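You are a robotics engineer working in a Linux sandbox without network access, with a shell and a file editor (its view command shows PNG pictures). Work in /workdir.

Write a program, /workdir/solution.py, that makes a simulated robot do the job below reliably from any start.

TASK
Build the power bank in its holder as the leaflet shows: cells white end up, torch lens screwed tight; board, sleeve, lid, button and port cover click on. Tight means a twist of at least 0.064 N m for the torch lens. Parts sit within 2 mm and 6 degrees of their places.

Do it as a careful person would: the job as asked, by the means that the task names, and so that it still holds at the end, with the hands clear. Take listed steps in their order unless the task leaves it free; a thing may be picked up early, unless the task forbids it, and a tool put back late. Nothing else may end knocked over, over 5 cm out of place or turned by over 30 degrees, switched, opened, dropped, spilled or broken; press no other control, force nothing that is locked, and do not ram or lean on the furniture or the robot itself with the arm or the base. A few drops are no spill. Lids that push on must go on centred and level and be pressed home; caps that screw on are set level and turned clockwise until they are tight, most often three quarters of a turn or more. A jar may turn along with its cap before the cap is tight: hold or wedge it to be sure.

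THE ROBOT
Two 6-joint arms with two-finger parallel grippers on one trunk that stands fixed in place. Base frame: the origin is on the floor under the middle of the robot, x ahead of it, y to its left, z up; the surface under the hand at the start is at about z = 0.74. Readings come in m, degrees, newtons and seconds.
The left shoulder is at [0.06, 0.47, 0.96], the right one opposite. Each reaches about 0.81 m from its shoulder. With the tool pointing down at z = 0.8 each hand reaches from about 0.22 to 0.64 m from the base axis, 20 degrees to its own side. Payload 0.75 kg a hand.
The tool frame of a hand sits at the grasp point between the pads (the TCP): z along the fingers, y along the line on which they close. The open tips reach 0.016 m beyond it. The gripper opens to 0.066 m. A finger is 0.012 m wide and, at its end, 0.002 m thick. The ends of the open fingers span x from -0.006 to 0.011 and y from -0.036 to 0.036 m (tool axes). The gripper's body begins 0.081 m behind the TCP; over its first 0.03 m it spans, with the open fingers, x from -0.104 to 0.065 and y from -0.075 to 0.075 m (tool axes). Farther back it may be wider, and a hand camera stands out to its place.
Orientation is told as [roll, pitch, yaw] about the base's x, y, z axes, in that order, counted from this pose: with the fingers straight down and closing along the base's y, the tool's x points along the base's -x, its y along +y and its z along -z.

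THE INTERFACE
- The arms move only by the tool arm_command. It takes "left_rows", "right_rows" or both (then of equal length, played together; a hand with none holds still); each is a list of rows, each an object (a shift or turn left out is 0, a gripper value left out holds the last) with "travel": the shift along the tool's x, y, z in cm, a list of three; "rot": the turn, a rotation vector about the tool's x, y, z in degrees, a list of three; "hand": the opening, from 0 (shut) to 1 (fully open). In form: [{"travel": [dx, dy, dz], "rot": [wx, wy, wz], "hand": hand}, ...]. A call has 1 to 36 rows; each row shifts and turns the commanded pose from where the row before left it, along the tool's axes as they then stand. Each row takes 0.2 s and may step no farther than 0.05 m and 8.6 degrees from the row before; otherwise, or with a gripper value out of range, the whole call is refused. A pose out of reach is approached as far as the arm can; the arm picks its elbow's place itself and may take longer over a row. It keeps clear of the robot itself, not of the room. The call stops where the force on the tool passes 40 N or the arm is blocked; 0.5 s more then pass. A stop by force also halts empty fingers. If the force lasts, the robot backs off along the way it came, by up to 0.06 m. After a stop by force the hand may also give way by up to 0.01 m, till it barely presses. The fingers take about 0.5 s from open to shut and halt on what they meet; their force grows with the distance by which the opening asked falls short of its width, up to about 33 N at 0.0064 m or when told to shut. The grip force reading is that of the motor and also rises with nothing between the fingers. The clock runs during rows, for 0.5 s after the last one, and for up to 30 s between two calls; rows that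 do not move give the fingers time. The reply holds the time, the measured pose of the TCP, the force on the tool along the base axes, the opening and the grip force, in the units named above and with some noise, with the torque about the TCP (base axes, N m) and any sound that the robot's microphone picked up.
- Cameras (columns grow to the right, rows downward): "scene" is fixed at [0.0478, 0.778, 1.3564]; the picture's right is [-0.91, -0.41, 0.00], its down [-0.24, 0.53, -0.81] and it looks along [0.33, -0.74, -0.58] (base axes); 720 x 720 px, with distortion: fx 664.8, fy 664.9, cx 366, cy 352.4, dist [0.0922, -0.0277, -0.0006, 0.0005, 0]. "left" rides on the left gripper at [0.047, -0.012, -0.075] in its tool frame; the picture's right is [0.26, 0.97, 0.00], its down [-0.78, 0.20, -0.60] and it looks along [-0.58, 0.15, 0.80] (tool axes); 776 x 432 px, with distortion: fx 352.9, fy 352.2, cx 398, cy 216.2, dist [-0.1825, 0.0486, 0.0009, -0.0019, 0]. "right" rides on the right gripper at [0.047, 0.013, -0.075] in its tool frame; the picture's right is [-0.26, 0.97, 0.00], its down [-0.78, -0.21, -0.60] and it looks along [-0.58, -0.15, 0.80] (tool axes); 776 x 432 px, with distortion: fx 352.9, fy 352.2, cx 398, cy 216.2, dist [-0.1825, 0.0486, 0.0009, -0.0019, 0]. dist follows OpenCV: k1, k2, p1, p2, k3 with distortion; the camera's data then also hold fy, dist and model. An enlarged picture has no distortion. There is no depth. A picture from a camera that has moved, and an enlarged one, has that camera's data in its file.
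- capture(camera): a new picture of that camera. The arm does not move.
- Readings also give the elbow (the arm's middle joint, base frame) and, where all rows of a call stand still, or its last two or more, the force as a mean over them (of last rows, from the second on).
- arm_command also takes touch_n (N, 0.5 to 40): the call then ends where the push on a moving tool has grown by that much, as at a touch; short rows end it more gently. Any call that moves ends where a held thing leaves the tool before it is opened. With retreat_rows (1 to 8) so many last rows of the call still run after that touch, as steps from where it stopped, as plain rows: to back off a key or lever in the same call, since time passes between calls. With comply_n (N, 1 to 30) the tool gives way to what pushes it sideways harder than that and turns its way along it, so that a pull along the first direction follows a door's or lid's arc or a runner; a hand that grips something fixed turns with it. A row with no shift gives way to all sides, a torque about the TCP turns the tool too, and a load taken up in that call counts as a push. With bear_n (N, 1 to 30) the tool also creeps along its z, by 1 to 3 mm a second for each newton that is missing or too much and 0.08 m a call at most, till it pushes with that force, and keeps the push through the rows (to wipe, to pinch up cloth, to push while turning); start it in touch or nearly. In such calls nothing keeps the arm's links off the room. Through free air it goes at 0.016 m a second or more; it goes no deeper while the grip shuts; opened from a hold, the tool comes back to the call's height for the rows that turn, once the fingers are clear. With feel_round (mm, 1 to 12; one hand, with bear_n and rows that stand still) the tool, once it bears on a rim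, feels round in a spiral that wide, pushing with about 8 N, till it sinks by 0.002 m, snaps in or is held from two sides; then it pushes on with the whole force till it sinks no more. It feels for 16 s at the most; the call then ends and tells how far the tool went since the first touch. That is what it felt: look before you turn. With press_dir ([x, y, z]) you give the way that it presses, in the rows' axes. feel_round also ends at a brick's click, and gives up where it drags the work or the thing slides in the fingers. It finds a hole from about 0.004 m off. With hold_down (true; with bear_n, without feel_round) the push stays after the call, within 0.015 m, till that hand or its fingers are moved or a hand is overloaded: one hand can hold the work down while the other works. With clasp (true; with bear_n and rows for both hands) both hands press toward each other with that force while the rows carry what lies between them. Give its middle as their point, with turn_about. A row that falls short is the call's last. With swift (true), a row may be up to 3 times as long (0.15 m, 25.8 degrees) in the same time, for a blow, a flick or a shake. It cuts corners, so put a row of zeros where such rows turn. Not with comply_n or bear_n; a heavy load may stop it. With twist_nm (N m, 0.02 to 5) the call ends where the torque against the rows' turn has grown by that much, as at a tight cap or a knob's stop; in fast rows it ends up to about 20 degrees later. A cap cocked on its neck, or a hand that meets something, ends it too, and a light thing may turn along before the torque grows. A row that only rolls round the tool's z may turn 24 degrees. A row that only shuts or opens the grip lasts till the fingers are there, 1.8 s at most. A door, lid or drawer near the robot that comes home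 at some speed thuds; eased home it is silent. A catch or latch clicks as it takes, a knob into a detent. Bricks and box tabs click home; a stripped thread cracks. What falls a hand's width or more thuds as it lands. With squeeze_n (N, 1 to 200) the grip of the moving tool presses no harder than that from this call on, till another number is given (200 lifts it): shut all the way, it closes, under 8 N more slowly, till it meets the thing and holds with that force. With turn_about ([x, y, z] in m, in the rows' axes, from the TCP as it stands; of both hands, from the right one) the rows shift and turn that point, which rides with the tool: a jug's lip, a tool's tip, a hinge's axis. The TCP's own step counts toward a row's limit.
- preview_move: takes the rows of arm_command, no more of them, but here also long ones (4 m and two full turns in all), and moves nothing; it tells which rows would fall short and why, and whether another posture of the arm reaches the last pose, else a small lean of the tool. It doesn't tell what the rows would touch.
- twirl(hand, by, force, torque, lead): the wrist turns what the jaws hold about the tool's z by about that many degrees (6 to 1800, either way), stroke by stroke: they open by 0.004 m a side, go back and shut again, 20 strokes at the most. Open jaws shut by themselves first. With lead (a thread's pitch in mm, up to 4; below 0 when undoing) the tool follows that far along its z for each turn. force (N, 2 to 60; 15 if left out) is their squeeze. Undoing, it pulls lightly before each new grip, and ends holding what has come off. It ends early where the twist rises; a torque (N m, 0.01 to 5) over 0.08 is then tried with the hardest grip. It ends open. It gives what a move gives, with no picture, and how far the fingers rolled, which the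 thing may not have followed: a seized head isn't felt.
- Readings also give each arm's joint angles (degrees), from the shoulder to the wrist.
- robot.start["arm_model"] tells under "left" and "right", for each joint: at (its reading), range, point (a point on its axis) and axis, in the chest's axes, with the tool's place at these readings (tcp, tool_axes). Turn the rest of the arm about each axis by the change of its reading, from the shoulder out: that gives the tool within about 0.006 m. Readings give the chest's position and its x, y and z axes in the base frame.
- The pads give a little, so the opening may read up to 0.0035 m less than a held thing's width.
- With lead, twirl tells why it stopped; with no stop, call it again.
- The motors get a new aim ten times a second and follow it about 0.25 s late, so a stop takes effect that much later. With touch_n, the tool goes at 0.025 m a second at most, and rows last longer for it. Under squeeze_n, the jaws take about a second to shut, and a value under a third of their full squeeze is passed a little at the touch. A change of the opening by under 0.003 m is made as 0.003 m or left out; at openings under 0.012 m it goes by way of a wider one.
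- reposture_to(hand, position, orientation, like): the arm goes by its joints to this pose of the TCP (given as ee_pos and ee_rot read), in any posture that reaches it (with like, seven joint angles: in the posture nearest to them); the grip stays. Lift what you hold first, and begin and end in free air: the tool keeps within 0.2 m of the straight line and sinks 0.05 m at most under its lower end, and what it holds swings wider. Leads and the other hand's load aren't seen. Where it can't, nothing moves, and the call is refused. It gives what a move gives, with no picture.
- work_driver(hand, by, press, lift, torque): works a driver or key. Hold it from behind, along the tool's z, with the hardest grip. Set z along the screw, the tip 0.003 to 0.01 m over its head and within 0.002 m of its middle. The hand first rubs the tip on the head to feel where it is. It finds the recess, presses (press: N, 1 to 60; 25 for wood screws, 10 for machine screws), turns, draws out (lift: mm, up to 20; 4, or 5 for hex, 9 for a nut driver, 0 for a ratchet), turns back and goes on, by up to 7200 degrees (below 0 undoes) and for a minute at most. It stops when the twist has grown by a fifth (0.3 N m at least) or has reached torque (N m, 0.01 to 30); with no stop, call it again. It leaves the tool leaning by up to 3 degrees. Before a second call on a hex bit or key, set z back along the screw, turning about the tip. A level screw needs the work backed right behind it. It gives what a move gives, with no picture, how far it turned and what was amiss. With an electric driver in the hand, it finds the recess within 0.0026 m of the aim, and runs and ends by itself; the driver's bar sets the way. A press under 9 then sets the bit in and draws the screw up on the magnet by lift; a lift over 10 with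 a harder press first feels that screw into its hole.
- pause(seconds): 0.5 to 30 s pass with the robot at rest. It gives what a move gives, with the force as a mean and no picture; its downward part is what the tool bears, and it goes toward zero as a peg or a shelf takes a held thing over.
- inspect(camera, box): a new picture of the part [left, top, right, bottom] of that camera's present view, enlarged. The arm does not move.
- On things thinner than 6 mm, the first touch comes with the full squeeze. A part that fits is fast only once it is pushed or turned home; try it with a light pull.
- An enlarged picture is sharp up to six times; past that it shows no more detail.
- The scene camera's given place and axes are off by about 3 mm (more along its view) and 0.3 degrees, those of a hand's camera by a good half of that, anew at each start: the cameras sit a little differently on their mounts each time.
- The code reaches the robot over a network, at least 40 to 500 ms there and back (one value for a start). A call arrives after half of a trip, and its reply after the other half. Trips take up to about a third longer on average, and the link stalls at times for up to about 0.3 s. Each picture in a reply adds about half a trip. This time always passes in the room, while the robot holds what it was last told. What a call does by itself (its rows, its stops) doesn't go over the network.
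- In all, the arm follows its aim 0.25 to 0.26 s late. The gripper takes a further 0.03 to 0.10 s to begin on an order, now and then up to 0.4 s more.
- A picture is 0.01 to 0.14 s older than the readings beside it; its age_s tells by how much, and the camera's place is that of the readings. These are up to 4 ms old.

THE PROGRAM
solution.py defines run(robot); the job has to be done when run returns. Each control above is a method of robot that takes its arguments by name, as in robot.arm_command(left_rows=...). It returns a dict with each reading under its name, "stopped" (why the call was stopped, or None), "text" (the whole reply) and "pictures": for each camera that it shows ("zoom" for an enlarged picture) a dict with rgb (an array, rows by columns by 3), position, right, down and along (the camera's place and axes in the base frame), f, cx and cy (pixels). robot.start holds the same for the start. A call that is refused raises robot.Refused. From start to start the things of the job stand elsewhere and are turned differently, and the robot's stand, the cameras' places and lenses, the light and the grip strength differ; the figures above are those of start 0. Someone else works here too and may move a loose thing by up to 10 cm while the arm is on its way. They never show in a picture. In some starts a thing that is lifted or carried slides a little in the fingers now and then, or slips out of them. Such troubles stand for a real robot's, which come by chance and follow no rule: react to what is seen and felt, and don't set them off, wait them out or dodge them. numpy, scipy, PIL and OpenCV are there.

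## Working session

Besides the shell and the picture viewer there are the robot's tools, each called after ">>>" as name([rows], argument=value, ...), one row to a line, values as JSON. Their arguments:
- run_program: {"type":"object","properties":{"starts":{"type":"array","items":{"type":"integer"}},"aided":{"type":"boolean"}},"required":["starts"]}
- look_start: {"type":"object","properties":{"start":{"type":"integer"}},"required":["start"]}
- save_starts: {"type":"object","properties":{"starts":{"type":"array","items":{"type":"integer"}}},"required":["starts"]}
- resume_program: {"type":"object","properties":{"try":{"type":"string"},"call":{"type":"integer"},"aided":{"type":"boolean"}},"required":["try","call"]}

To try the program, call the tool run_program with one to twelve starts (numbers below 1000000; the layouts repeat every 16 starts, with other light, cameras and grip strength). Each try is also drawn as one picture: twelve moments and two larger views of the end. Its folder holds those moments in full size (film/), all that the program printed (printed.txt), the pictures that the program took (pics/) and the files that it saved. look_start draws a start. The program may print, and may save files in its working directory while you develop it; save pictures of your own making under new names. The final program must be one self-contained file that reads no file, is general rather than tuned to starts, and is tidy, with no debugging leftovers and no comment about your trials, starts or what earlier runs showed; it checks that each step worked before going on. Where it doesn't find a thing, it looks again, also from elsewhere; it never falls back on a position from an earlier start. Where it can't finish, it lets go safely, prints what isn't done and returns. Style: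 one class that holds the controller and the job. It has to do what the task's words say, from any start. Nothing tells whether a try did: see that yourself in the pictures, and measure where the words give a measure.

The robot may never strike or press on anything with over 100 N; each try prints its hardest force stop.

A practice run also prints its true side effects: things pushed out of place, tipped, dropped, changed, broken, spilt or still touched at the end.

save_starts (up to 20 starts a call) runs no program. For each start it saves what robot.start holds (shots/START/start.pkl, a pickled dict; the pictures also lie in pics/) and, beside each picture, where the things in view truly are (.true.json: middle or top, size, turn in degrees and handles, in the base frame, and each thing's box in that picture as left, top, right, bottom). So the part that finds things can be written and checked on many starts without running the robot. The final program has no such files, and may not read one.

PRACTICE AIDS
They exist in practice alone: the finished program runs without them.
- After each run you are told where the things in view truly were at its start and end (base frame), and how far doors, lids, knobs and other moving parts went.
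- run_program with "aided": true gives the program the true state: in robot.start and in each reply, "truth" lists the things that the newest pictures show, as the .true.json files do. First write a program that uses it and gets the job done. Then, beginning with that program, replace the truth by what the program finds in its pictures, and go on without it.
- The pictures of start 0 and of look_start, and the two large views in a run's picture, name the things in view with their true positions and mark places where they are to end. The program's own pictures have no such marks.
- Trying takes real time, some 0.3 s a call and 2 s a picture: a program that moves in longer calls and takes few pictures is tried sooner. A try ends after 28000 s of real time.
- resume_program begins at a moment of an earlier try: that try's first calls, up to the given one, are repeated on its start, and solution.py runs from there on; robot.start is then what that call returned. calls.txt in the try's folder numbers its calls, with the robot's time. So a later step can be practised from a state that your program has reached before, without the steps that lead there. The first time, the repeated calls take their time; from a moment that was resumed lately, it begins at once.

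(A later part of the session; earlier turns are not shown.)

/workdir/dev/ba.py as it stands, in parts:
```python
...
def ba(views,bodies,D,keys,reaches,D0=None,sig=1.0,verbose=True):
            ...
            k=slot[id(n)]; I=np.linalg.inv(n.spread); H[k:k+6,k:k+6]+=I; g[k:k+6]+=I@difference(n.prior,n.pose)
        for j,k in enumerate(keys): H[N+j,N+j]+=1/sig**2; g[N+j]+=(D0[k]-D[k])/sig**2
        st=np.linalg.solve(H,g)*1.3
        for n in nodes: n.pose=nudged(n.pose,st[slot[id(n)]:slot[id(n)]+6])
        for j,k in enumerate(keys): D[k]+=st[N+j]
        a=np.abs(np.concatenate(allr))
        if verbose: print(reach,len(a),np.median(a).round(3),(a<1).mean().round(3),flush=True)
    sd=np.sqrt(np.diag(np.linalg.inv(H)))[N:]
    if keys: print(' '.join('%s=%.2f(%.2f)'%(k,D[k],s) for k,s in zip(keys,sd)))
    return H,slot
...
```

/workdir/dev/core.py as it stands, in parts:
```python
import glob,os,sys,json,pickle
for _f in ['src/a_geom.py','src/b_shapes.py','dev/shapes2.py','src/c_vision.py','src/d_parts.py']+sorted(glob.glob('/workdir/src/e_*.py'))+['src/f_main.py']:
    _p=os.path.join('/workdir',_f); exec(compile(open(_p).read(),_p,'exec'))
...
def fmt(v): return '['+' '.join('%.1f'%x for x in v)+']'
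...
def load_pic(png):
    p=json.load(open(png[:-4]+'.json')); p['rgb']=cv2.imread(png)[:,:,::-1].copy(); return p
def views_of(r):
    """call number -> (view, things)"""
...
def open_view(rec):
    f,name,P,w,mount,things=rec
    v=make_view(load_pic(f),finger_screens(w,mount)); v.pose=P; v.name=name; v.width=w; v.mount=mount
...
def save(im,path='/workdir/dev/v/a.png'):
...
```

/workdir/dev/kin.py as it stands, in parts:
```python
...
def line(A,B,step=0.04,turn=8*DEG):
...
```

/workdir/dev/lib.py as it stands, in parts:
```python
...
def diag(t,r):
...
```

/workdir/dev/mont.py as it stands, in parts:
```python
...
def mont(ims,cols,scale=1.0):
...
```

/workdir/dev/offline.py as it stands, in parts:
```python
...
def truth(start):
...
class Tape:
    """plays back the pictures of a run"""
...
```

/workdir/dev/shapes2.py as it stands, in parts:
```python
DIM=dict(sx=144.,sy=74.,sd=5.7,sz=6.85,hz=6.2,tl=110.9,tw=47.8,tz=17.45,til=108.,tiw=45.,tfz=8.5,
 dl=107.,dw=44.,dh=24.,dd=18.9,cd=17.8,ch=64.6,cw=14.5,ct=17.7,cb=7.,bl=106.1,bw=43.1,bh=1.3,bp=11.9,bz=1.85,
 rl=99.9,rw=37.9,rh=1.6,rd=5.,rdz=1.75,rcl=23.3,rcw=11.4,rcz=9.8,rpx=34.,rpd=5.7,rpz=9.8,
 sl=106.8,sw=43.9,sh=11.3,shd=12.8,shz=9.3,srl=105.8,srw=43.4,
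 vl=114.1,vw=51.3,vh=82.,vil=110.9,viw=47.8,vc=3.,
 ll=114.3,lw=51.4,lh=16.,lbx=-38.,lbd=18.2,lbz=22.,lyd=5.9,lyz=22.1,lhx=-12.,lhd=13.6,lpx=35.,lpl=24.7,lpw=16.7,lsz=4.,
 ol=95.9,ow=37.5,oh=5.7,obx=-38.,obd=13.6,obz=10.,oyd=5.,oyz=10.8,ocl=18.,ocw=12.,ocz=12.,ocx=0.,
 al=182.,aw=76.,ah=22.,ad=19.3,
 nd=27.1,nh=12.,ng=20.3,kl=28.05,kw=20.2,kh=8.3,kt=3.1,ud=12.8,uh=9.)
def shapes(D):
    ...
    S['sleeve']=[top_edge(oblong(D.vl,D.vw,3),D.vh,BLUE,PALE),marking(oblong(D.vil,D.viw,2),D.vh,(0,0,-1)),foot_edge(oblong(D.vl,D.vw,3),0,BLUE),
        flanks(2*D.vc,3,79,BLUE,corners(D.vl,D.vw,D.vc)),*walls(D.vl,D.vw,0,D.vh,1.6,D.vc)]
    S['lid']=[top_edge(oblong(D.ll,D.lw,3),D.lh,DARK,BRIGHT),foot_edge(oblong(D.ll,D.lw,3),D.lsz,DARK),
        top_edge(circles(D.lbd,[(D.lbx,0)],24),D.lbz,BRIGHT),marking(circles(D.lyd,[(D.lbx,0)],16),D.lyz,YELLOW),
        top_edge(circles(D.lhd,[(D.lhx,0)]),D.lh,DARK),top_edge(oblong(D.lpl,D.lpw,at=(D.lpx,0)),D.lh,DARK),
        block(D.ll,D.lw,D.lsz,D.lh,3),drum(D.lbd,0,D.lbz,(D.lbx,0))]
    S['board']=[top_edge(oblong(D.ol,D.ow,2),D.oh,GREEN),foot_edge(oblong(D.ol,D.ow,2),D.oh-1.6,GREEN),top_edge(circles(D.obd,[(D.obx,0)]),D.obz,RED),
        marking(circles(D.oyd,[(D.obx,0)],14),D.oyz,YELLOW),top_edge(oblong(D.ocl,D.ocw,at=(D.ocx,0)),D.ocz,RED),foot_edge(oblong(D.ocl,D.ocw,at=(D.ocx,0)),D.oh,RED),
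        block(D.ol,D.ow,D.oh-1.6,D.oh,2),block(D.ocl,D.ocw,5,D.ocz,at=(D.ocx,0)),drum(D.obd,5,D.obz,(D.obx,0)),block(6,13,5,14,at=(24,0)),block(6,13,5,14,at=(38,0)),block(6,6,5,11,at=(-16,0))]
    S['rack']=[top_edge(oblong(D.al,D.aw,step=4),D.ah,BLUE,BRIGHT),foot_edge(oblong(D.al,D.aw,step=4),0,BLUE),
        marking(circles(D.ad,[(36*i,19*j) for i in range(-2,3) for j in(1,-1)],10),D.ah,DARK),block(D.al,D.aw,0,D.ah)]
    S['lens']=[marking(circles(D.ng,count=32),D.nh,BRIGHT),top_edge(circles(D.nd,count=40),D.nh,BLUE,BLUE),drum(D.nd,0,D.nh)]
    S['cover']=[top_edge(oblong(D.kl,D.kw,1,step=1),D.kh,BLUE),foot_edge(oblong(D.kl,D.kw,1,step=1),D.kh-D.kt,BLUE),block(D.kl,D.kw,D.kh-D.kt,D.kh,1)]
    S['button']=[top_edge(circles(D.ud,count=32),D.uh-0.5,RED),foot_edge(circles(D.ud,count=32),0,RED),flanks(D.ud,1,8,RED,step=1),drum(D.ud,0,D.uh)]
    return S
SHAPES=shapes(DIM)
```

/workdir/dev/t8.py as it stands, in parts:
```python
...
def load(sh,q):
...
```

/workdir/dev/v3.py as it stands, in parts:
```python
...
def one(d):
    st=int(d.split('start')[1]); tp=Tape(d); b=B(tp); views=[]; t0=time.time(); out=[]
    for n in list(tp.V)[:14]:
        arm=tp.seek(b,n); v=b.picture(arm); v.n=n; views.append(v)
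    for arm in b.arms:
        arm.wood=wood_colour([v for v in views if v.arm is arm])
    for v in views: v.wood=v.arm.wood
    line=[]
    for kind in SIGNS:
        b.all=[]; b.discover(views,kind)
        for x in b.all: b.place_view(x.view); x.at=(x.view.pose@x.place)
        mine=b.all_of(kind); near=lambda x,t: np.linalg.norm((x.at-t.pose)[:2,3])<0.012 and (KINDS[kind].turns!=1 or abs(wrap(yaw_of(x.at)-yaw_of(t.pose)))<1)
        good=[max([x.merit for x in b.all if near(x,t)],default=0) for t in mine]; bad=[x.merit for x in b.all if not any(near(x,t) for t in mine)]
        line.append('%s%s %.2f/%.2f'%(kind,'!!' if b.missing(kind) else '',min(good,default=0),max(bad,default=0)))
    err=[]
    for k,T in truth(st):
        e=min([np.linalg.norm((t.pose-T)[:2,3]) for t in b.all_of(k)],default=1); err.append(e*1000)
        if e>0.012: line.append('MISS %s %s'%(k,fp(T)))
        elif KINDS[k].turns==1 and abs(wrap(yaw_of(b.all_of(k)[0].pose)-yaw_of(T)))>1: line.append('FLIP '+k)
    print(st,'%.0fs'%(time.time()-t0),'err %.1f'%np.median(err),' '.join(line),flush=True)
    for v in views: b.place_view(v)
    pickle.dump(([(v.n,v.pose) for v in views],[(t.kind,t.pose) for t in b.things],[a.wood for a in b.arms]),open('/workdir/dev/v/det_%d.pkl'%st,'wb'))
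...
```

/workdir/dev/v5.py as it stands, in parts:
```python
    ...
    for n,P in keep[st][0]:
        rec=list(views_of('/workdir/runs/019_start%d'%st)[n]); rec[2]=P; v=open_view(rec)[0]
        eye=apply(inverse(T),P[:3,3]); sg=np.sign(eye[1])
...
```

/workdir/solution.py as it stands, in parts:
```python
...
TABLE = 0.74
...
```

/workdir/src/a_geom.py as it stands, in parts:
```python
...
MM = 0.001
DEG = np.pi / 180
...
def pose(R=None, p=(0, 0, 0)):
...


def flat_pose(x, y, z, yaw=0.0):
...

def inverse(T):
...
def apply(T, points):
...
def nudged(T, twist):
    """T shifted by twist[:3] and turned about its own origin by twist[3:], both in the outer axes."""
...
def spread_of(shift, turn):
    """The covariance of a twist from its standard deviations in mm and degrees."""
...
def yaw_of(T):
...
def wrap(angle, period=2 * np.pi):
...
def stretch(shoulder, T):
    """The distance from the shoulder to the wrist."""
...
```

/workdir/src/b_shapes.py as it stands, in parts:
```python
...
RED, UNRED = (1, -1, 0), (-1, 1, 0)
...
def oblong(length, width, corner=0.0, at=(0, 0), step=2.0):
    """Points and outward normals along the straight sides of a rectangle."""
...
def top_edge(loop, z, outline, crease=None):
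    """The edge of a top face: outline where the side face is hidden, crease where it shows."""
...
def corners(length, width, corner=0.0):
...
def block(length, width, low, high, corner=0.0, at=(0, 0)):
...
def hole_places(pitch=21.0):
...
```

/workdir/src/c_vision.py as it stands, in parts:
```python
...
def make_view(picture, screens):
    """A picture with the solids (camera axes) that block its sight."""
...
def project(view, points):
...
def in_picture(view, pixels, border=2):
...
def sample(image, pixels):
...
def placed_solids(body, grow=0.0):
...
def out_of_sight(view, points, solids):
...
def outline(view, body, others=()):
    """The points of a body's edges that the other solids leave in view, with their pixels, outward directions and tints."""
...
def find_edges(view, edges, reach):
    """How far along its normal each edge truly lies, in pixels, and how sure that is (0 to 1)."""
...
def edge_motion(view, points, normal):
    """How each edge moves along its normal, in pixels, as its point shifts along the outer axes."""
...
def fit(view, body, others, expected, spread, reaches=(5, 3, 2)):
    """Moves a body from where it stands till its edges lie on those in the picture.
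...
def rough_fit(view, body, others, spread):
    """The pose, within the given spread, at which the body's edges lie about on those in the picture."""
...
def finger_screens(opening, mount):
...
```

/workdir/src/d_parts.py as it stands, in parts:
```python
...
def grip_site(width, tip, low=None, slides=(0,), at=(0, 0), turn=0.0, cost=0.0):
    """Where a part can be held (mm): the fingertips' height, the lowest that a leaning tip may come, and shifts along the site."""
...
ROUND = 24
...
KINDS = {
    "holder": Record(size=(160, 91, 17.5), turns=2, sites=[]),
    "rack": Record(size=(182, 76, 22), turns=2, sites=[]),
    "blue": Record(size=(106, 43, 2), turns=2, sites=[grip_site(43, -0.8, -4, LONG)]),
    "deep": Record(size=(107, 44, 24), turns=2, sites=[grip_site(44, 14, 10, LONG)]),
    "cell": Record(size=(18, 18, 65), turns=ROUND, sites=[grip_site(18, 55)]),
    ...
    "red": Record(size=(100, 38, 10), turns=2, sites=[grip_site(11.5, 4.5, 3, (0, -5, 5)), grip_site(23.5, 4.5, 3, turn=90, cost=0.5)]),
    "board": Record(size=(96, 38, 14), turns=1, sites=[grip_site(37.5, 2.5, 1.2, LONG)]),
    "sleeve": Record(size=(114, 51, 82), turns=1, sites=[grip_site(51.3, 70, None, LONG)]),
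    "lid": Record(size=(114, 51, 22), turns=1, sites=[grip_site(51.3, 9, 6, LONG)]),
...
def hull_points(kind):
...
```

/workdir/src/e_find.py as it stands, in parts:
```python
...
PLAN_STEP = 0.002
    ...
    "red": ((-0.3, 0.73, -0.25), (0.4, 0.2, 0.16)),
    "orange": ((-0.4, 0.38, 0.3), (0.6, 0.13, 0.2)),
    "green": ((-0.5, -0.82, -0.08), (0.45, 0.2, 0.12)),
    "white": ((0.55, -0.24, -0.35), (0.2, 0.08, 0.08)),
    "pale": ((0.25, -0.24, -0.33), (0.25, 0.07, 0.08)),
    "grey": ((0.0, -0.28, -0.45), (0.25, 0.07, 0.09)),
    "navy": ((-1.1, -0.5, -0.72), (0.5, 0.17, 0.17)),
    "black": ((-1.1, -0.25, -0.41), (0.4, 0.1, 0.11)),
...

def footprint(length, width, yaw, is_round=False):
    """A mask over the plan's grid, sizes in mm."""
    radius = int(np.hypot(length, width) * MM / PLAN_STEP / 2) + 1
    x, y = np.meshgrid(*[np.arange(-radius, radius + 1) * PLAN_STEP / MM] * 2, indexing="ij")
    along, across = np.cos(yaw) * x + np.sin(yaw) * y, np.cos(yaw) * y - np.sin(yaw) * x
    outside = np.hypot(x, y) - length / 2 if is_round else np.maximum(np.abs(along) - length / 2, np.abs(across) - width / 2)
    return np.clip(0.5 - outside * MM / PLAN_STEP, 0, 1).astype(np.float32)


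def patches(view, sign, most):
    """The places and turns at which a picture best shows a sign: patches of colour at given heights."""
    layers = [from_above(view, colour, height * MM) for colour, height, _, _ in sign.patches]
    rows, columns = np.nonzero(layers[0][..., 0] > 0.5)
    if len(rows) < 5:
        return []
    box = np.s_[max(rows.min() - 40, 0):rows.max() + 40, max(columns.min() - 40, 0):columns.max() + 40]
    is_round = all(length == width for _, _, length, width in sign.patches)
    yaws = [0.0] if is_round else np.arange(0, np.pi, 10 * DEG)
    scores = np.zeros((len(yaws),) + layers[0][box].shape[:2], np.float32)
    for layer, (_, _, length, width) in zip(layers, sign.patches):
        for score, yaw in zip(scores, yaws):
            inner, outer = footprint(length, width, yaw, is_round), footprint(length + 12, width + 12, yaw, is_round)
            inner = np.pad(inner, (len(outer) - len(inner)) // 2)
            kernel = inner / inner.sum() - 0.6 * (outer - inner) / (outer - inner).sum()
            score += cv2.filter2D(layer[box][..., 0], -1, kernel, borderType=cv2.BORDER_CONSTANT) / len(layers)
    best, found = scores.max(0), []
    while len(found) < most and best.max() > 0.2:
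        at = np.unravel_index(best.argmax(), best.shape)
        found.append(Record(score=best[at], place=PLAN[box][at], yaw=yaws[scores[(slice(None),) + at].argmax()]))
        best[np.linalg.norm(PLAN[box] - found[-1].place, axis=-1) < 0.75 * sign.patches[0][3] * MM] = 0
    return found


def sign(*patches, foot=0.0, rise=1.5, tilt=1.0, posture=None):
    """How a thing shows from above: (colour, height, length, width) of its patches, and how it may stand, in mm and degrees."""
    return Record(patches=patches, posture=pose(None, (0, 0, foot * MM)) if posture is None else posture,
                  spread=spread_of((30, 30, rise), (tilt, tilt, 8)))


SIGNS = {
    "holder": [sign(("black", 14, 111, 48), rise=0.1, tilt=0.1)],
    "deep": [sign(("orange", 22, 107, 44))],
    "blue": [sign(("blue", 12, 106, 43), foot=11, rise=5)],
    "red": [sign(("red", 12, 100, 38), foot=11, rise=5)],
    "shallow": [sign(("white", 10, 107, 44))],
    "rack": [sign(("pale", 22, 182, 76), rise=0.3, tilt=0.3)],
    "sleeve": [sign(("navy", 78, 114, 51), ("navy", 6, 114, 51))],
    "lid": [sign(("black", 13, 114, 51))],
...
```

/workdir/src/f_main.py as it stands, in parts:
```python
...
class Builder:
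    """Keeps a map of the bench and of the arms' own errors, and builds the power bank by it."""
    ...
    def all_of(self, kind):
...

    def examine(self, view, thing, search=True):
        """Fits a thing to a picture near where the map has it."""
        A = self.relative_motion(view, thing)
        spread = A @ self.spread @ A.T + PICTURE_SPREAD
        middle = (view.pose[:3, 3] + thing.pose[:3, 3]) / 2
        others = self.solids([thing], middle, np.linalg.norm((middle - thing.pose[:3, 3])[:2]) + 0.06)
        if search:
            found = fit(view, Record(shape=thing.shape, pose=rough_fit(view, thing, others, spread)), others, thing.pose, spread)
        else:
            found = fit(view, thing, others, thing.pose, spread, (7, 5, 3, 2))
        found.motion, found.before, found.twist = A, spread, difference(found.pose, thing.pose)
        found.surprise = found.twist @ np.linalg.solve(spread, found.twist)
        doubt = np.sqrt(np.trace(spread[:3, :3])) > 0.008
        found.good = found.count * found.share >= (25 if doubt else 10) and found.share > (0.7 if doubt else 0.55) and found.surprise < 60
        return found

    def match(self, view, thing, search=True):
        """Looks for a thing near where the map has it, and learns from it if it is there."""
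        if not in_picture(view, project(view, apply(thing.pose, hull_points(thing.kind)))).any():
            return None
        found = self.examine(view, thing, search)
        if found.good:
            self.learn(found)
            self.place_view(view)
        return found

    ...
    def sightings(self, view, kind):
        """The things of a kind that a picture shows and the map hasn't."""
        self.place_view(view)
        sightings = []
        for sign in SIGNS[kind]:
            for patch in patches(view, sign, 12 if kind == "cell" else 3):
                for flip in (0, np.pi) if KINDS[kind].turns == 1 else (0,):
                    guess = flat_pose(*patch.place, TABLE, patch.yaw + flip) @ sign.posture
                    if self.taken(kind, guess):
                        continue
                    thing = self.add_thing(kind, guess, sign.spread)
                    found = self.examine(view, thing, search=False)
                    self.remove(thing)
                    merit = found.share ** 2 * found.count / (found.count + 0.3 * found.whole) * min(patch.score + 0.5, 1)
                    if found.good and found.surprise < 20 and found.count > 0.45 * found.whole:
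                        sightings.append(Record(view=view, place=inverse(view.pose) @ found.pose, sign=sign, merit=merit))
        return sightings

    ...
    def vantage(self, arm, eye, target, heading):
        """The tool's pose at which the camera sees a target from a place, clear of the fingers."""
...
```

View /workdir/dev/v/a.png

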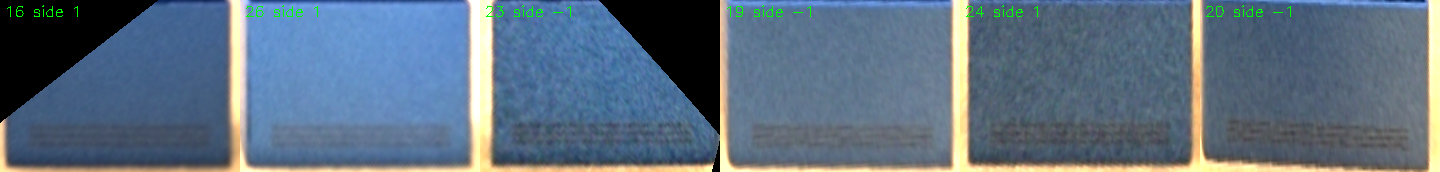

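```bash
cd /workdir/dev; cat > dims.py <<'EOF'
"""refine DIM entries of one kind: samples = [(view, thing pose, other solids, instance key)]"""
from offline import *
def refine(kind,samples,names,prior=(1.0,0.5),rounds=(4,3,2,2),D=None,sig=3.0):
    D=dict(D or DIM); D0=dict(D); keys=sorted({s[3] for s in samples},key=str); off={k:np.zeros(6) for k in keys}; W=np.linalg.inv(spread_of(*prior))
    for reach in rounds:
        S=shapes(D)[kind]; Sd=[shapes({**D,n:D[n]+0.01})[kind] for n in names]; N=len(names)+6*len(keys)
        H=np.zeros((N,N)); g=np.zeros(N); stat={}
        for v,T,others,key in samples:
            b=Record(shape=S,pose=nudged(T,off[key])); e=outline(v,b,others)
            if e is None or len(e.local)<20: continue
            o,sure=find_edges(v,e,reach); P=apply(b.pose,e.local); M=edge_motion(v,P,e.normal); J=np.zeros((len(o),N))
            for i,s2 in enumerate(Sd):
                d=np.zeros((len(o),3))
                for p in np.unique(e.piece):
                    r=e.piece==p
                    if S[p].kind=='edge':
                        if len(s2[p].point)==len(S[p].point): d[r]=(s2[p].point-S[p].point)[e.row[r]]
                    elif len(s2[p].axis)==len(S[p].axis): d[r]=(s2[p].axis-S[p].axis)[e.row[r]]+(s2[p].radius-S[p].radius)*e.out[r]
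                J[:,i]=(M*(d@b.pose[:3,:3].T)).sum(1)/0.01
            k=len(names)+6*keys.index(key); J[:,k:k+6]=np.c_[M,np.cross(P-b.pose[:3,3],M)]
            w=sure/(1+(o/(0.5*reach))**2)**2/0.5; H+=(J*w[:,None]).T@J; g+=J.T@(w*o)
            for p in np.unique(e.piece): stat.setdefault(int(p),[]).append(np.c_[o,sure][e.piece==p])
        for i,n in enumerate(names): H[i,i]+=1/sig**2; g[i]+=(D0[n]-D[n])/sig**2
        for j,key in enumerate(keys): k=len(names)+6*j; H[k:k+6,k:k+6]+=W; g[k:k+6]-=W@off[key]
        x=np.linalg.solve(H,g)
        for i,n in enumerate(names): D[n]+=x[i]
        for j,key in enumerate(keys): off[key]+=x[len(names)+6*j:][:6]
    sd=np.sqrt(np.diag(np.linalg.inv(H)))
    print(kind,len(samples),'views:',', '.join('%s=%.2f(%.2f)'%(n,D[n],sd[i]) for i,n in enumerate(names)))
    print('  pieces:',' '.join('%d:%d/%.2f/%+.2f'%(p,len(a),((a[:,1]>.3)&(abs(a[:,0])<1)).mean(),np.median(a[:,0])) for p,a in ((p,np.vstack(a)) for p,a in sorted(stat.items()))))
    return D
def from_runs(runs,kind,near=0.25,most=60,only_good=True):
    out=[]
    for r in runs:
        for d in glob.glob('/workdir/runs/'+r):
            for n,rec in views_of(d).items():
                for i,(k,T,g,h) in enumerate(rec[5]):
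                    if k==kind and (g or (g is not None and not only_good)) and np.linalg.norm(T[:3,3]-rec[2][:3,3])<near: out.append((rec,i,(d,n,i)))
    out=[out[i] for i in np.random.default_rng(0).permutation(len(out))[:most]]; res=[]
    for rec,i,key in out:
        v,th=open_view(rec); res.append((v,th[i].pose,[s for j,t in enumerate(th) if j!=i for s in placed_solids(t)],key))
    return res
EOF
cat > v6.py <<'EOF'
from dims import *
keep=pickle.load(open('v/cal19.pkl','rb')); S={}; col={}
for st in (16,18,19,21,23,29,26):
    tr=truth(st); vs=[]; VV=views_of('/workdir/runs/019_start%d'%st)
    for n,P in keep[st][0]:
        v=open_view(VV[n])[0]; v.pose=P; vs.append(v); v.wood=keep[st][1][v.name]
    cells=[T for k,T in tr if k=='cell' and T[2,3]>0.742]; R=cells[0][:3,:3]; L=np.array([R.T@c[:3,3] for c in cells])
    best=None
    for i in range(5):
        c=np.r_[L[:,0].min()+0.036*(2-i),(L[:,1].min()+L[:,1].max())/2,0.74]; T=pose(R,R@c); oth=[s for k,U in tr for s in placed_solids(Record(shape=SHAPES[k],pose=U))]
        sc=sum(f.count*f.share for f in (fit(v,Record(shape=SHAPES['rack'],pose=T),oth,T,spread_of(1,1)) for v in vs[9:12]))
        if best is None or sc>best[0]: best=(sc,T)
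    tr.append(('rack',best[1]))
    for k,T in tr:
        oth=[s for k2,U in tr if U is not T for s in placed_solids(Record(shape=SHAPES[k2],pose=U))]
        for v in vs:
            if np.linalg.norm(v.pose[:3,3]-T[:3,3])<0.42:
                S.setdefault(k,[]).append((v,T,oth,(st,v.pose[0,3])))
                for key,pts in dict(rack=[(x,0,22) for x in(-54,-18,18,54)],deep=[(x,y,24) for x,y in hole_places()],sleeve=[(x,y,z) for x,y in corners(100,48)+corners(110,30) for z in(10,70)]).items():
                    if key==k:
                        P=apply(T,np.array(pts)*MM); px=project(v,P); ok=in_picture(v,px)&~out_of_sight(v,P,oth)
                        for l in np.log(sample(v.rgb,px[ok])+8)-v.wood: col.setdefault(k,[]).append((l.mean(),l[0]-l[1],l[1]-l[2]))
for k,r in col.items(): print(k,len(r),np.percentile(r,[5,25,50,75,95],axis=0).T.round(2).tolist())
refine('rack',S['rack'],['al','aw','ah','ad'],(0.7,0.3))
refine('board',S['board'],'ol ow oh obx obd obz oyd oyz ocl ocw ocz ocx'.split(),(1,2),rounds=(6,4,3,2,2))
refine('sleeve',S['sleeve'],'vl vw vh vil viw'.split(),(0.7,0.3))
EOF
python3 v6.py
```

```text
deep 105 [[-1.7, -1.43, -1.25, -0.98, -0.76], [0.01, 0.06, 0.31, 0.46, 0.51], [-0.14, -0.09, 0.19, 0.53, 0.71]]
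sleeve 203 [[-1.81, -1.49, -0.93, -0.8, -0.57], [-0.67, -0.44, -0.37, -0.25, -0.11], [-0.99, -0.72, -0.54, -0.47, -0.31]]
rack 34 [[-0.02, 0.07, 0.3, 0.36, 0.48], [-0.27, -0.24, -0.22, -0.22, -0.22], [-0.31, -0.31, -0.3, -0.29, -0.27]]
rack 39 views: al=184.60(0.10), aw=76.31(0.07), ah=16.95(0.10), ad=19.01(0.05)
  pieces: 0:1664/0.99/+0.01 1:781/0.96/-0.07 2:1036/0.95/-0.01
board 35 views: ol=96.40(0.22), ow=38.87(0.13), oh=6.28(0.48), obx=-37.93(0.13), obd=14.02(0.29), obz=10.81(0.57), oyd=4.67(0.13), oyz=12.01(0.49), ocl=24.04(0.40), ocw=7.72(0.25), ocz=16.00(0.58), ocx=0.57(0.21)
  pieces: 0:801/0.95/+0.00 1:500/0.89/+0.00 2:103/0.90/+0.00 3:138/0.98/-0.01 4:148/0.36/+0.00 5:125/0.34/-0.40
sleeve 30 views: vl=113.81(0.10), vw=51.15(0.06), vh=82.16(0.14), vil=110.99(0.12), viw=48.16(0.06)
  pieces: 0:2072/0.96/-0.03 1:1993/0.86/+0.02 2:709/0.99/+0.00 3:1447/0.55/-0.11
```

```bash
cd /workdir/dev; cat > v7.py <<'EOF'
from offline import *
keep=pickle.load(open('v/cal19.pkl','rb')); ims=[]
for st,n in ((20,5),(27,2),(23,5)):
    T=[T for k,T in truth(st) if k=='board'][0]; n,P=keep[st][0][n]
    v=open_view(views_of('/workdir/runs/019_start%d'%st)[n])[0]; v.pose=P
    T=fit(v,Record(shape=SHAPES['board'],pose=T),[],T,spread_of(1,1)).pose
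    for z in (6,11):
        G=np.stack([*np.meshgrid(np.arange(-52,52,.2),np.arange(24,-24,-.2))],-1); W=apply(T,np.dstack([G,np.full(G.shape[:2],z)])*MM)
        im=np.clip(sample(v.rgb,project(v,W))*1.4,0,255).astype(np.uint8)[:,:,::-1].copy()
        for x in range(-50,51,10): cv2.line(im,(int((x+52)*5),0),(int((x+52)*5),10 if x else 20),(0,255,255),1)
        cv2.putText(im,'%d z%d eye%s'%(st,z,fmt(apply(inverse(T),P[:3,3])*1000)),(4,232),0,0.45,(0,255,255),1); ims.append(im)
save(mont([ims[i] for i in (0,2,4,1,3,5)],3))
EOF
python3 v7.py
```

```text
(no output)
```

View /workdir/dev/v/a.png

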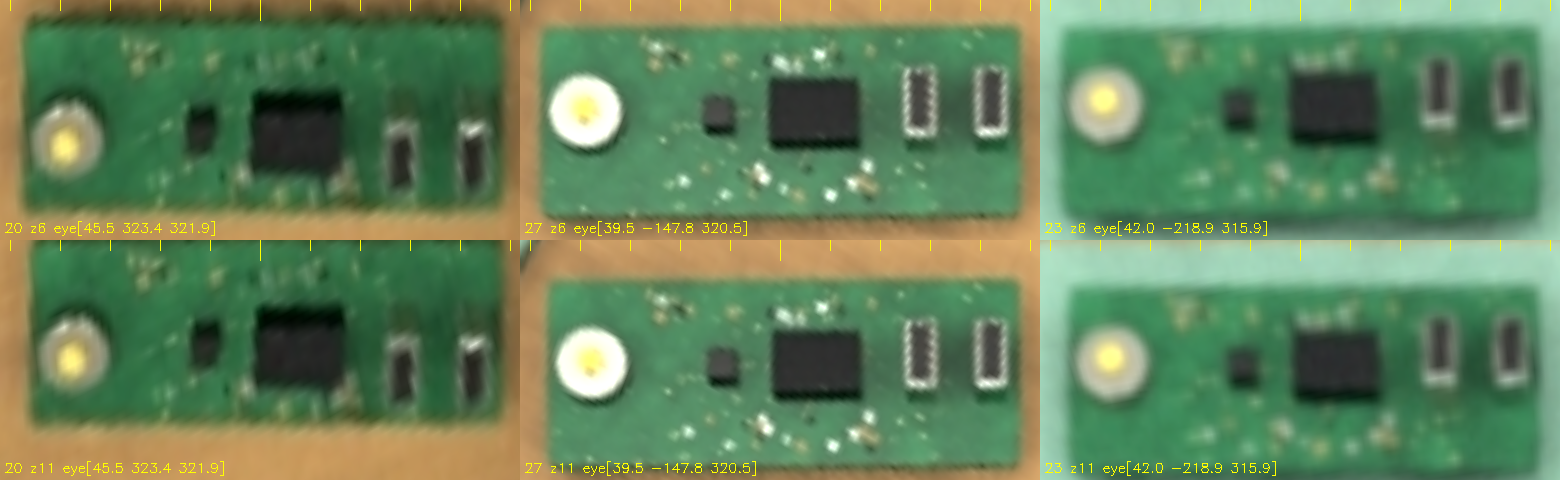

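```bash
cd /workdir; python3 - <<'EOF'
p='dev/shapes2.py'; s=open(p).read()
s=s.replace("al=182.,aw=76.,ah=22.,ad=19.3","al=184.4,aw=76.2,ah=17.,ad=19.")
s=s.replace("ol=95.9,ow=37.5,oh=5.7,obx=-38.,obd=13.6,obz=10.,oyd=5.,oyz=10.8,ocl=18.,ocw=12.,ocz=12.,ocx=0.","ol=96.,ow=38.,oh=5.7,obx=-38.,obd=14.,obz=10.,oyd=4.8,oyz=11.3,ocl=18.,ocw=12.,ocz=10.,ocx=7.,oux=35.,oul=6.,ouw=13.,ouz=14.")
s=s.replace("block(6,13,5,14,at=(24,0)),block(6,13,5,14,at=(38,0)),block(6,6,5,11,at=(-16,0))]","block(6,6,5,10,at=(-12,0)),\n        *[p for x in(D.oux-7,D.oux+7) for p in(block(D.oul,D.ouw,5,D.ouz,at=(x,0)),top_edge(oblong(D.oul,D.ouw,at=(x,0)),D.ouz,RED))]]")
open(p,'w').write(s)
p='src/d_parts.py'; s=open(p).read()
s=s.replace("size=(182, 76, 22)","size=(184, 76, 17)").replace('"sleeve": Record(size=(114, 51, 82), turns=1','"sleeve": Record(size=(114, 51, 82), turns=2').replace("grip_site(37.5,","grip_site(38,")
open(p,'w').write(s)
p='src/e_find.py'; s=open(p).read()
s=s.replace('("pale", 22, 182, 76)','("pale", 17, 184, 76)').replace('"orange": ((-0.4, 0.38, 0.3), (0.6, 0.13, 0.2))','"orange": ((-0.4, 0.36, 0.35), (0.7, 0.14, 0.22))')
s=s.replace('"navy": ((-1.1, -0.5, -0.72), (0.5, 0.17, 0.17))','"navy": ((-1.1, -0.42, -0.65), (0.5, 0.17, 0.17))').replace('"pale": ((0.25, -0.24, -0.33)','"pale": ((0.25, -0.23, -0.31)')
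s=s.replace('''            inner = np.pad(inner, (len(outer) - len(inner)) // 2)
            kernel = inner / inner.sum() - 0.6 * (outer - inner) / (outer - inner).sum()''','''            around = outer - inner
            if sign.hollow:
                inner = inner - footprint(length - 8, width - 8, yaw, radius)
            kernel = inner / inner.sum() - 0.6 * around / around.sum()''')
s=s.replace('''        for score, yaw in zip(scores, yaws):
            inner, outer = footprint(length, width, yaw, is_round), footprint(length + 12, width + 12, yaw, is_round)''','''        radius = int(np.hypot(length + 12, width + 12) * MM / PLAN_STEP / 2) + 1
        for score, yaw in zip(scores, yaws):
            inner, outer = footprint(length, width, yaw, radius), footprint(length + 12, width + 12, yaw, radius)''')
s=s.replace('''def footprint(length, width, yaw, is_round=False):
    """A mask over the plan's grid, sizes in mm."""
    radius = int(np.hypot(length, width) * MM / PLAN_STEP / 2) + 1
''','''def footprint(length, width, yaw, radius):
    """A mask over so many steps of the plan's grid each way: an oblong, or a disc where both sizes (mm) are equal."""
''').replace("if is_round else np.maximum(np.abs(along)","if length == width else np.maximum(np.abs(along)")
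s=s.replace("tilt=1.0, posture=None):","tilt=1.0, hollow=False, posture=None):").replace("return Record(patches=patches, posture","return Record(patches=patches, hollow=hollow, posture")
s=s.replace('sign(("navy", 78, 114, 51), ("navy", 6, 114, 51))','sign(("navy", 79, 114, 51), ("navy", 4, 114, 51), hollow=True)')
open(p,'w').write(s)
EOF
cd dev; cat > v8.py <<'EOF'
from offline import *
keep=pickle.load(open('v/cal19.pkl','rb'))
for kind in sys.argv[1:]:
  for st in (16,18,19,20,21,23,24,26,27,29):
    T=[T for k,T in truth(st) if k==kind][0]; VV=views_of('/workdir/runs/019_start%d'%st); line=[]
    for i,(n,P) in enumerate(keep[st][0]):
        v=open_view(VV[n])[0]; v.pose=P; v.wood=keep[st][1][v.name]
        e=outline(v,Record(shape=SHAPES[kind],pose=T))
        if e is None or len(e.local)<0.7*e.whole or np.linalg.norm(P[:3,3]-T[:3,3])>0.45: continue
        ps=patches(v,SIGNS[kind][0],3); f=fit(v,Record(shape=SHAPES[kind],pose=T),[],T,spread_of(1,1))
        if not ps: line.append('%d:none'%i); continue
        j=np.argmin([np.linalg.norm(p.place-T[:2,3]) for p in ps]); p=ps[j]
        line.append('%d:#%d %.2f %.0fmm %.0f° s%.2f'%(i,j,p.score,1000*np.linalg.norm(p.place-T[:2,3]),wrap(p.yaw-yaw_of(T),np.pi)/DEG,f.share))
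    print(kind,st,' | '.join(line))
EOF
python3 v8.py deep sleeve
```

```text
deep 16 8:#1 0.35 12mm -3° s0.94
deep 18 
deep 19 
deep 20 2:#0 0.48 15mm -3° s0.19 | 3:#0 0.50 15mm -3° s0.19 | 9:#0 0.49 16mm -13° s0.91 | 10:#0 0.51 6mm -3° s0.94
deep 21 9:#0 0.50 13mm 0° s0.92 | 10:#0 0.47 5mm 0° s0.94
deep 23 3:#0 0.54 18mm -1° s0.95 | 10:#0 0.58 7mm -1° s0.96
deep 24 2:#0 0.52 5mm 0° s0.92
deep 26 10:#0 0.52 9mm 2° s0.95
deep 27 10:#0 0.51 10mm 5° s0.92
deep 29 
sleeve 16 4:#0 0.30 10mm -3° s0.86
sleeve 18 4:#0 0.51 1mm -3° s0.86
sleeve 19 5:#0 0.49 3mm 0° s0.80 | 6:#0 0.37 2mm 0° s0.87
sleeve 20 3:#0 0.39 1mm -5° s0.93 | 4:#0 0.50 2mm -5° s0.86
sleeve 21 6:#1 0.36 16mm 1° s0.75
sleeve 23 4:#0 0.41 1mm 4° s0.84 | 5:#0 0.28 4mm -6° s0.77
sleeve 24 4:#0 0.45 2mm -1° s0.89 | 6:#0 0.45 4mm -1° s0.85
sleeve 26 6:#0 0.39 3mm -5° s0.78
sleeve 27 6:#0 0.35 1mm -3° s0.88
sleeve 29 3:#1 0.32 16mm -2° s0.80
```

```bash
cd /workdir/dev; cat > v9.py <<'EOF'
from offline import *
tp=Tape('/workdir/runs/019_start21'); b=Builder(tp); arm=b.arms[0]; pic=load_pic(tp.V[19][0])
def cover(plan,opening,kind='deep'):
    vs=[]
    for eye,tg in plan:
        v=make_view(pic,finger_screens(opening,arm.mount)); T=b.vantage(arm,eye,(*tg,TABLE),0); v.pose=T@arm.mount; vs.append(v); assert stretch(arm.shoulder,T)<0.596,(eye,stretch(arm.shoulder,T))
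    rows=[]
    for x in np.arange(0.24,0.75,0.05):
        r=[]
        for y in (0,0.1,0.2,0.3,0.4,0.5):
            w=1
            for yaw in (0,1.57):
                T=flat_pose(x,y,TABLE,yaw); P=apply(T,hull_points(kind)); w=min(w,max((in_picture(v,project(v,P),4)&~out_of_sight(v,P,[])).mean() for v in vs))
            r.append(w)
        rows.append(r)
    print(opening,kind,'\n',(np.array(rows).T*100).astype(int))
old=[((0.27+0.35*(x-0.26),0.22+0.04*(-1)**k,1.06),(x,0.22)) for k,x in enumerate(np.arange(0.26,0.75,0.08))]
new=[((0.22+0.3*(x-0.24),0.24+0.05*(-1)**k,1.10),(x,0.24+0.07*(-1)**k)) for k,x in enumerate(np.arange(0.22,0.74,0.07))]
cover(old,0); cover(old,0.066); cover(new,0); cover(new,0.066); cover(new,0,'sleeve'); cover(new,0.066,'sleeve')
EOF
python3 v9.py
```

```text
0 deep 
 [[ 81  61  68  72  68  63  77  88  65  88 100]
 [ 65  54  68  75  63  79  72  88  95  88 100]
 [ 75  59  77  68  68 100  72  88 100  88 100]
 [ 75  79 100  72  93 100  88 100 100 100 100]
 [ 77 100 100 100 100 100 100 100 100 100 100]
 [ 72 100 100 100 100 100 100 100 100 100 100]]
0.066 deep 
 [[ 68  45  50  59  56  47  77  84  86  93 100]
 [ 52  59  59  70  84 100 100 100 100 100 100]
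 [ 75 100 100 100 100 100 100 100 100 100 100]
 [ 75  88 100  86  95 100 100 100 100 100 100]
 [ 77 100 100  88 100 100 100 100 100 100 100]
 [ 72 100 100 100 100 100 100 100 100 100 100]]
0 deep 
 [[ 88  68 100  77  88  88 100 100  88 100  93]
 [ 59  88  75  72  88  68 100 100  88 100 100]
 [ 63  95  95  72  93  95 100 100 100 100 100]
 [ 68 100  88  77 100 100 100 100 100 100 100]
 [100 100 100  95 100 100 100 100 100 100 100]
 [100 100 100 100 100 100 100 100 100 100 100]]
0.066 deep 
 [[ 68  61  50  77  70  72  93 100 100 100 100]
 [ 59  93  90 100 100 100 100 100 100 100 100]
 [ 68 100 100 100 100 100 100 100 100 100 100]
 [100 100 100 100 100 100 100 100 100 100 100]
 [100 100 100 100 100 100 100 100 100 100 100]
 [100  95 100 100 100 100 100 100 100 100 100]]
0 sleeve 
 [[ 81  62  89  70  86  78  84  90  93  86  66]
 [ 61  75  67  71  73  66  94  80  89  93  76]
 [ 61  83  76  72  76  76  96  94  95  96  77]
 [ 66 100  78  83  97  84 100  96  96 100  96]
 [ 94 100  93  93 100 100 100 100 100 100 100]
 [100  77 100 100  95 100 100 100 100 100 100]]
0.066 sleeve 
 [[ 56  56  50  63  49  67  87 100 100 100 100]
 [ 57  86  69  95 100 100 100 100 100 100 100]
 [ 69 100  98 100 100 100 100 100 100 100 100]
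 [100 100 100 100 100 100 100 100 100 100 100]
 [ 93 100  92  93 100 100 100 100 100 100 100]
 [100  77 100  98  95 100 100 100 100 100 100]]
```

```bash
cd /workdir/dev; sed -i '/^old=/,$d' v9.py; cat >> v9.py <<'EOF'
new=[((0.22+0.3*(x-0.24),y,1.09),(x,y)) for y,xs in ((0.3,(0.25,0.34,0.43,0.52,0.61,0.70)),(0.06,(0.66,0.55,0.45,0.35,0.25))) for x in xs]
cover(new,0.066); cover(new,0.066,'sleeve'); cover(new,0.066,'cell')
EOF
python3 v9.py
cd ..; python3 - <<'EOF'
p='src/e_find.py'; s=open(p).read()
s=s.replace('sign(("orange", 22, 107, 44))','sign(("orange", 24, 107, 44), ("orange", 0, 107, 44))')
open(p,'w').write(s)
p='src/f_main.py'; s=open(p).read()
s=s.replace('''    def examine(self, view, thing, search=True):
        """Fits a thing to a picture near where the map has it."""''','''    def examine(self, view, thing, search=None):
        """Fits a thing to a picture near where the map has it, searching as widely as the map is unsure."""''')
s=s.replace('''        if search:
            found = fit(view, Record(shape=thing.shape, pose=rough_fit(view, thing, others, spread)), others, thing.pose, spread)
        else:
            found = fit(view, thing, others, thing.pose, spread, (7, 5, 3, 2))
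''','''        guess = Record(shape=thing.shape, pose=rough_fit(view, thing, others, spread if search is None else search))
        found = fit(view, guess, others, thing.pose, spread)
''')
s=s.replace("def match(self, view, thing, search=True):","def match(self, view, thing):").replace("found = self.examine(view, thing, search)\n","found = self.examine(view, thing)\n")
s=s.replace('''                    found = self.examine(view, thing, search=False)
''','''                    found = self.examine(view, thing, spread_of((4, 4, 0.1), (0.1, 0.1, 1 if KINDS[kind].turns == ROUND else 4)))
''').replace("found = self.examine(view, thing, search=False)","found = self.examine(view, thing, spread_of(1, 0.5))")
open(p,'w').write(s)
EOF
cd dev; OMP_NUM_THREADS=1 OPENBLAS_NUM_THREADS=1 python3 v3.py '019_*'
```

```text
0.066 deep 
 [[100 100 100 100 100 100 100 100 100 100 100]
 [100 100 100 100 100 100 100 100 100 100 100]
 [100  84 100  90 100 100 100 100 100 100 100]
 [100 100 100 100 100 100 100 100 100 100 100]
 [100 100 100 100 100 100 100 100 100 100 100]
 [100 100 100  95 100 100 100 100 100 100 100]]
0.066 sleeve 
 [[ 76  76  90 100 100 100 100 100 100 100 100]
 [ 81  96 100  96 100 100 100 100 100 100 100]
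 [ 94  73 100  85 100 100 100 100 100 100 100]
 [100 100 100 100 100 100 100 100 100 100 100]
 [ 86  86  98  94  94 100 100 100 100 100 100]
 [100  94 100  88 100 100  98 100 100 100 100]]
0.066 cell 
 [[100 100 100 100 100 100 100 100 100 100 100]
 [100 100 100 100 100 100 100 100 100 100 100]
 [100 100 100 100 100 100 100 100 100 100 100]
 [100 100 100 100 100 100 100 100 100 100 100]
 [100 100 100 100 100 100 100 100 100 100 100]
 [100 100 100 100 100 100 100 100 100 100 100]]
16 42s err 3.4 holder 0.76/0.56 deep 0.60/0.35 blue 0.76/0.00 red 0.77/0.00 shallow!! 0.00/0.00 rack 0.50/0.00 sleeve 0.44/0.00 lid 0.63/0.41 board 0.54/0.00 cell 0.55/0.00 lens 0.67/0.00 button 0.77/0.66 cover 0.77/0.34 MISS shallow [323.0 -335.0 740.0 0.0 0.0 -71.0]
18 42s err 6.7 holder 0.76/0.57 deep!! 0.00/0.00 blue 0.77/0.00 red 0.77/0.00 shallow 0.77/0.44 rack 0.53/0.00 sleeve 0.59/0.00 lid 0.77/0.53 board 0.63/0.00 cell 0.60/0.41 lens 0.50/0.00 button 0.77/0.44 cover 0.77/0.43 MISS deep [345.0 75.0 740.0 0.0 0.0 -75.0]
19 41s err 13.3 holder 0.71/0.60 deep!! 0.00/0.33 blue 0.72/0.00 red 0.77/0.28 shallow!! 0.00/0.00 rack 0.52/0.00 sleeve 0.48/0.00 lid 0.72/0.49 board 0.57/0.36 cell 0.40/0.00 lens 0.61/0.00 button 0.77/0.65 cover 0.77/0.63 MISS deep [363.0 258.0 740.0 0.0 0.0 -174.0] MISS cell [485.0 394.0 740.0 0.0 0.0 17.0] MISS cell [507.0 291.0 744.0 0.0 0.0 -90.0] MISS cell [507.0 255.0 744.0 0.0 0.0 -90.0] MISS cell [507.0 219.0 744.0 0.0 0.0 -90.0] MISS cell [543.0 140.0 740.0 0.0 0.0 117.0] MISS cell [469.0 327.0 744.0 0.0 0.0 -90.0] MISS cell [469.0 291.0 744.0 0.0 0.0 -90.0] MISS cell [469.0 255.0 744.0 0.0 0.0 -90.0] MISS cell [469.0 219.0 744.0 0.0 0.0 -90.0] MISS shallow [348.0 -319.0 740.0 0.0 0.0 114.0]
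20 43s err 4.6 holder 0.74/0.51 deep 0.65/0.31 blue 0.73/0.00 red 0.77/0.00 shallow 0.77/0.00 rack 0.55/0.00 sleeve 0.57/0.00 lid 0.76/0.54 board 0.59/0.00 cell 0.62/0.25 lens 0.77/0.00 button 0.77/0.64 cover 0.77/0.45
21 42s err 2.4 holder 0.72/0.59 deep 0.65/0.00 blue 0.77/0.00 red 0.77/0.00 shallow 0.77/0.39 rack 0.57/0.00 sleeve 0.43/0.00 lid 0.74/0.53 board 0.61/0.40 cell 0.66/0.37 lens 0.77/0.00 button 0.77/0.50 cover 0.77/0.77
23 41s err 8.9 holder 0.76/0.58 deep 0.68/0.40 blue 0.75/0.34 red 0.77/0.00 shallow 0.76/0.00 rack 0.43/0.00 sleeve 0.46/0.31 lid 0.73/0.55 board 0.67/0.00 cell 0.57/0.00 lens 0.77/0.33 button 0.75/0.50 cover 0.77/0.54
26 40s err 2.5 holder 0.77/0.55 deep 0.69/0.38 blue 0.77/0.33 red 0.77/0.00 shallow 0.77/0.00 rack 0.53/0.00 sleeve 0.48/0.00 lid 0.77/0.51 board 0.58/0.00 cell 0.58/0.00 lens 0.67/0.58 button 0.77/0.51 cover 0.77/0.00
24 43s err 5.8 holder 0.77/0.53 deep 0.63/0.00 blue 0.77/0.00 red 0.77/0.00 shallow 0.70/0.00 rack 0.49/0.00 sleeve 0.62/0.00 lid 0.70/0.51 board 0.63/0.00 cell 0.60/0.00 lens 0.77/0.00 button 0.77/0.52 cover 0.77/0.38
27 38s err 4.1 holder 0.77/0.59 deep 0.64/0.00 blue 0.77/0.34 red 0.77/0.00 shallow!! 0.00/0.00 rack 0.53/0.00 sleeve 0.50/0.00 lid 0.70/0.51 board 0.69/0.41 cell 0.54/0.00 lens 0.67/0.00 button 0.73/0.46 cover 0.77/0.59 MISS shallow [452.0 -274.0 740.0 0.0 0.0 -62.0]
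29 38s err 4.6 holder 0.77/0.59 deep 0.58/0.34 blue 0.74/0.33 red 0.76/0.27 shallow 0.77/0.34 rack 0.61/0.00 sleeve 0.44/0.00 lid 0.50/0.38 board 0.67/0.00 cell 0.62/0.00 lens 0.77/0.00 button 0.77/0.00 cover 0.77/0.00
```

```bash
cd /workdir/dev; python3 - <<'EOF'
p='../src/f_main.py'; s=open(p).read()
s=s.replace("sign=sign, merit=merit))","sign=sign, merit=merit, patch=patch, found=found))")
open(p,'w').write(s)
p='v3.py'; s=open(p).read()
s=s.replace("        line.append('%s%s","""        H=b.all_of('holder')[0].pose[:3,3]
        if kind in os.environ.get('K',''): print('  ',st,kind,'true',' '.join('%.2f/%.2f'%(x.patch.score,x.found.share) for x in sorted(b.all,key=lambda x:-x.merit) if any(near(x,t) for t in mine))[:40],'false',' '.join('%s%.2f/%.2f'%(((x.at[:2,3]-H[:2])*1000).round().astype(int),x.patch.score,x.found.share) for x in sorted(b.all,key=lambda x:-x.merit) if not any(near(x,t) for t in mine))[:110])
        line.append('%s%s""").replace("    print(st,'%.0fs'","    if not os.environ.get('K'): print(st,'%.0fs'")
open(p,'w').write(s)
EOF
K="lens button cover" OMP_NUM_THREADS=1 OPENBLAS_NUM_THREADS=1 python3 v3.py '019_start1*' '019_start2[0136]' | sort -k2,2 -s; python3 v8.py shallow
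```

```text
   16 button true 0.80/1.00 0.82/1.00 false [214 -36]0.70/0.93 [362 287]0.59/0.79 [229 117]0.61/0.76 [176 517]0.54/0.74 [223  96]0.65/0.70
   20 button true 0.78/1.00 0.79/1.00 false [215  92]0.63/0.91 [215  92]0.67/0.89 [218 -68]0.61/0.86 [218 -68]0.68/0.80
   23 button true 0.76/1.00 0.77/0.96 false [243 -50]0.68/0.81
   18 button true 0.80/1.00 0.74/1.00 0.21/1.00 false [298 -41]0.57/0.76 [309 -15]0.55/0.71
   19 button true 0.82/1.00 0.82/1.00 false [203 -33]0.71/0.92
   21 button true 0.72/1.00 0.76/1.00 0.24/1.00 false [238 111]0.64/0.81 [237 111]0.58/0.78 [238 111]0.36/0.81
   26 button true 0.80/1.00 0.77/1.00 false [243 -35]0.70/0.82 [243 -35]0.65/0.82 [241 116]0.64/0.80 [241 115]0.61/0.80
   16 cover true 0.86/1.00 0.82/1.00 0.81/0.81 false [138  61]0.54/0.75
   20 cover true 0.84/1.00 0.82/0.99 0.77/0.89 false [ 14 501]0.35/0.83
   23 cover true 0.87/1.00 0.82/0.97 0.81/1.00 0.52/0.87 false [  81 -609]0.39/0.98
   18 cover true 0.86/1.00 0.87/1.00 0.80/0.88 false [-104 -550]0.47/0.76 [372 -39]0.47/0.75 [372 -39]0.51/0.73
   19 cover true 0.85/1.00 0.81/0.99 0.42/1.00 false [-101 -555]0.43/0.94 [ -88 -556]0.52/0.81 [135  62]0.67/0.83 [  5 518]0.43/0.77
   21 cover true 0.50/1.00 false [-115  167]0.85/1.00 [-114  167]0.83/1.00 [-115  167]0.52/1.00 [-114  171]0.33/1.00 [-115  160]0.80/0.82
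   26 cover true 0.83/1.00 0.84/1.00 0.40/0.91 false 
   16 lens true 0.75/0.93 0.78/0.89 0.77/0.77 false 
   20 lens true 0.80/1.00 0.83/0.97 false 
   23 lens true 0.78/1.00 0.76/1.00 false [ 169 -601]0.68/0.71
   18 lens true 0.73/0.81 false 
   19 lens true 0.79/0.89 0.75/0.71 false 
   21 lens true 0.80/1.00 0.80/0.97 0.60/0.89 false 
   26 lens true 0.79/0.93 0.78/0.90 0.79/0.90 false [ 228 -657]0.63/0.97
shallow 16 1:#0 0.70 199mm 71° s1.00
shallow 18 1:#2 0.67 366mm -6° s1.00
shallow 19 1:#2 0.65 252mm 66° s1.00
shallow 20 1:#2 0.56 2mm 2° s0.97 | 2:#2 0.57 2mm 2° s1.00
shallow 21 2:#0 0.66 287mm -60° s1.00
shallow 23 2:#2 0.62 0mm -3° s1.00 | 3:#1 0.65 195mm 47° s1.00
shallow 24 0:#0 0.48 6mm -1° s0.98 | 1:#0 0.63 1mm -1° s0.94
shallow 26 3:#2 0.66 359mm -70° s0.98
shallow 27 2:#2 0.64 201mm 62° s0.99 | 3:#1 0.66 314mm -28° s1.00
shallow 29 1:#1 0.67 437mm -68° s1.00
```

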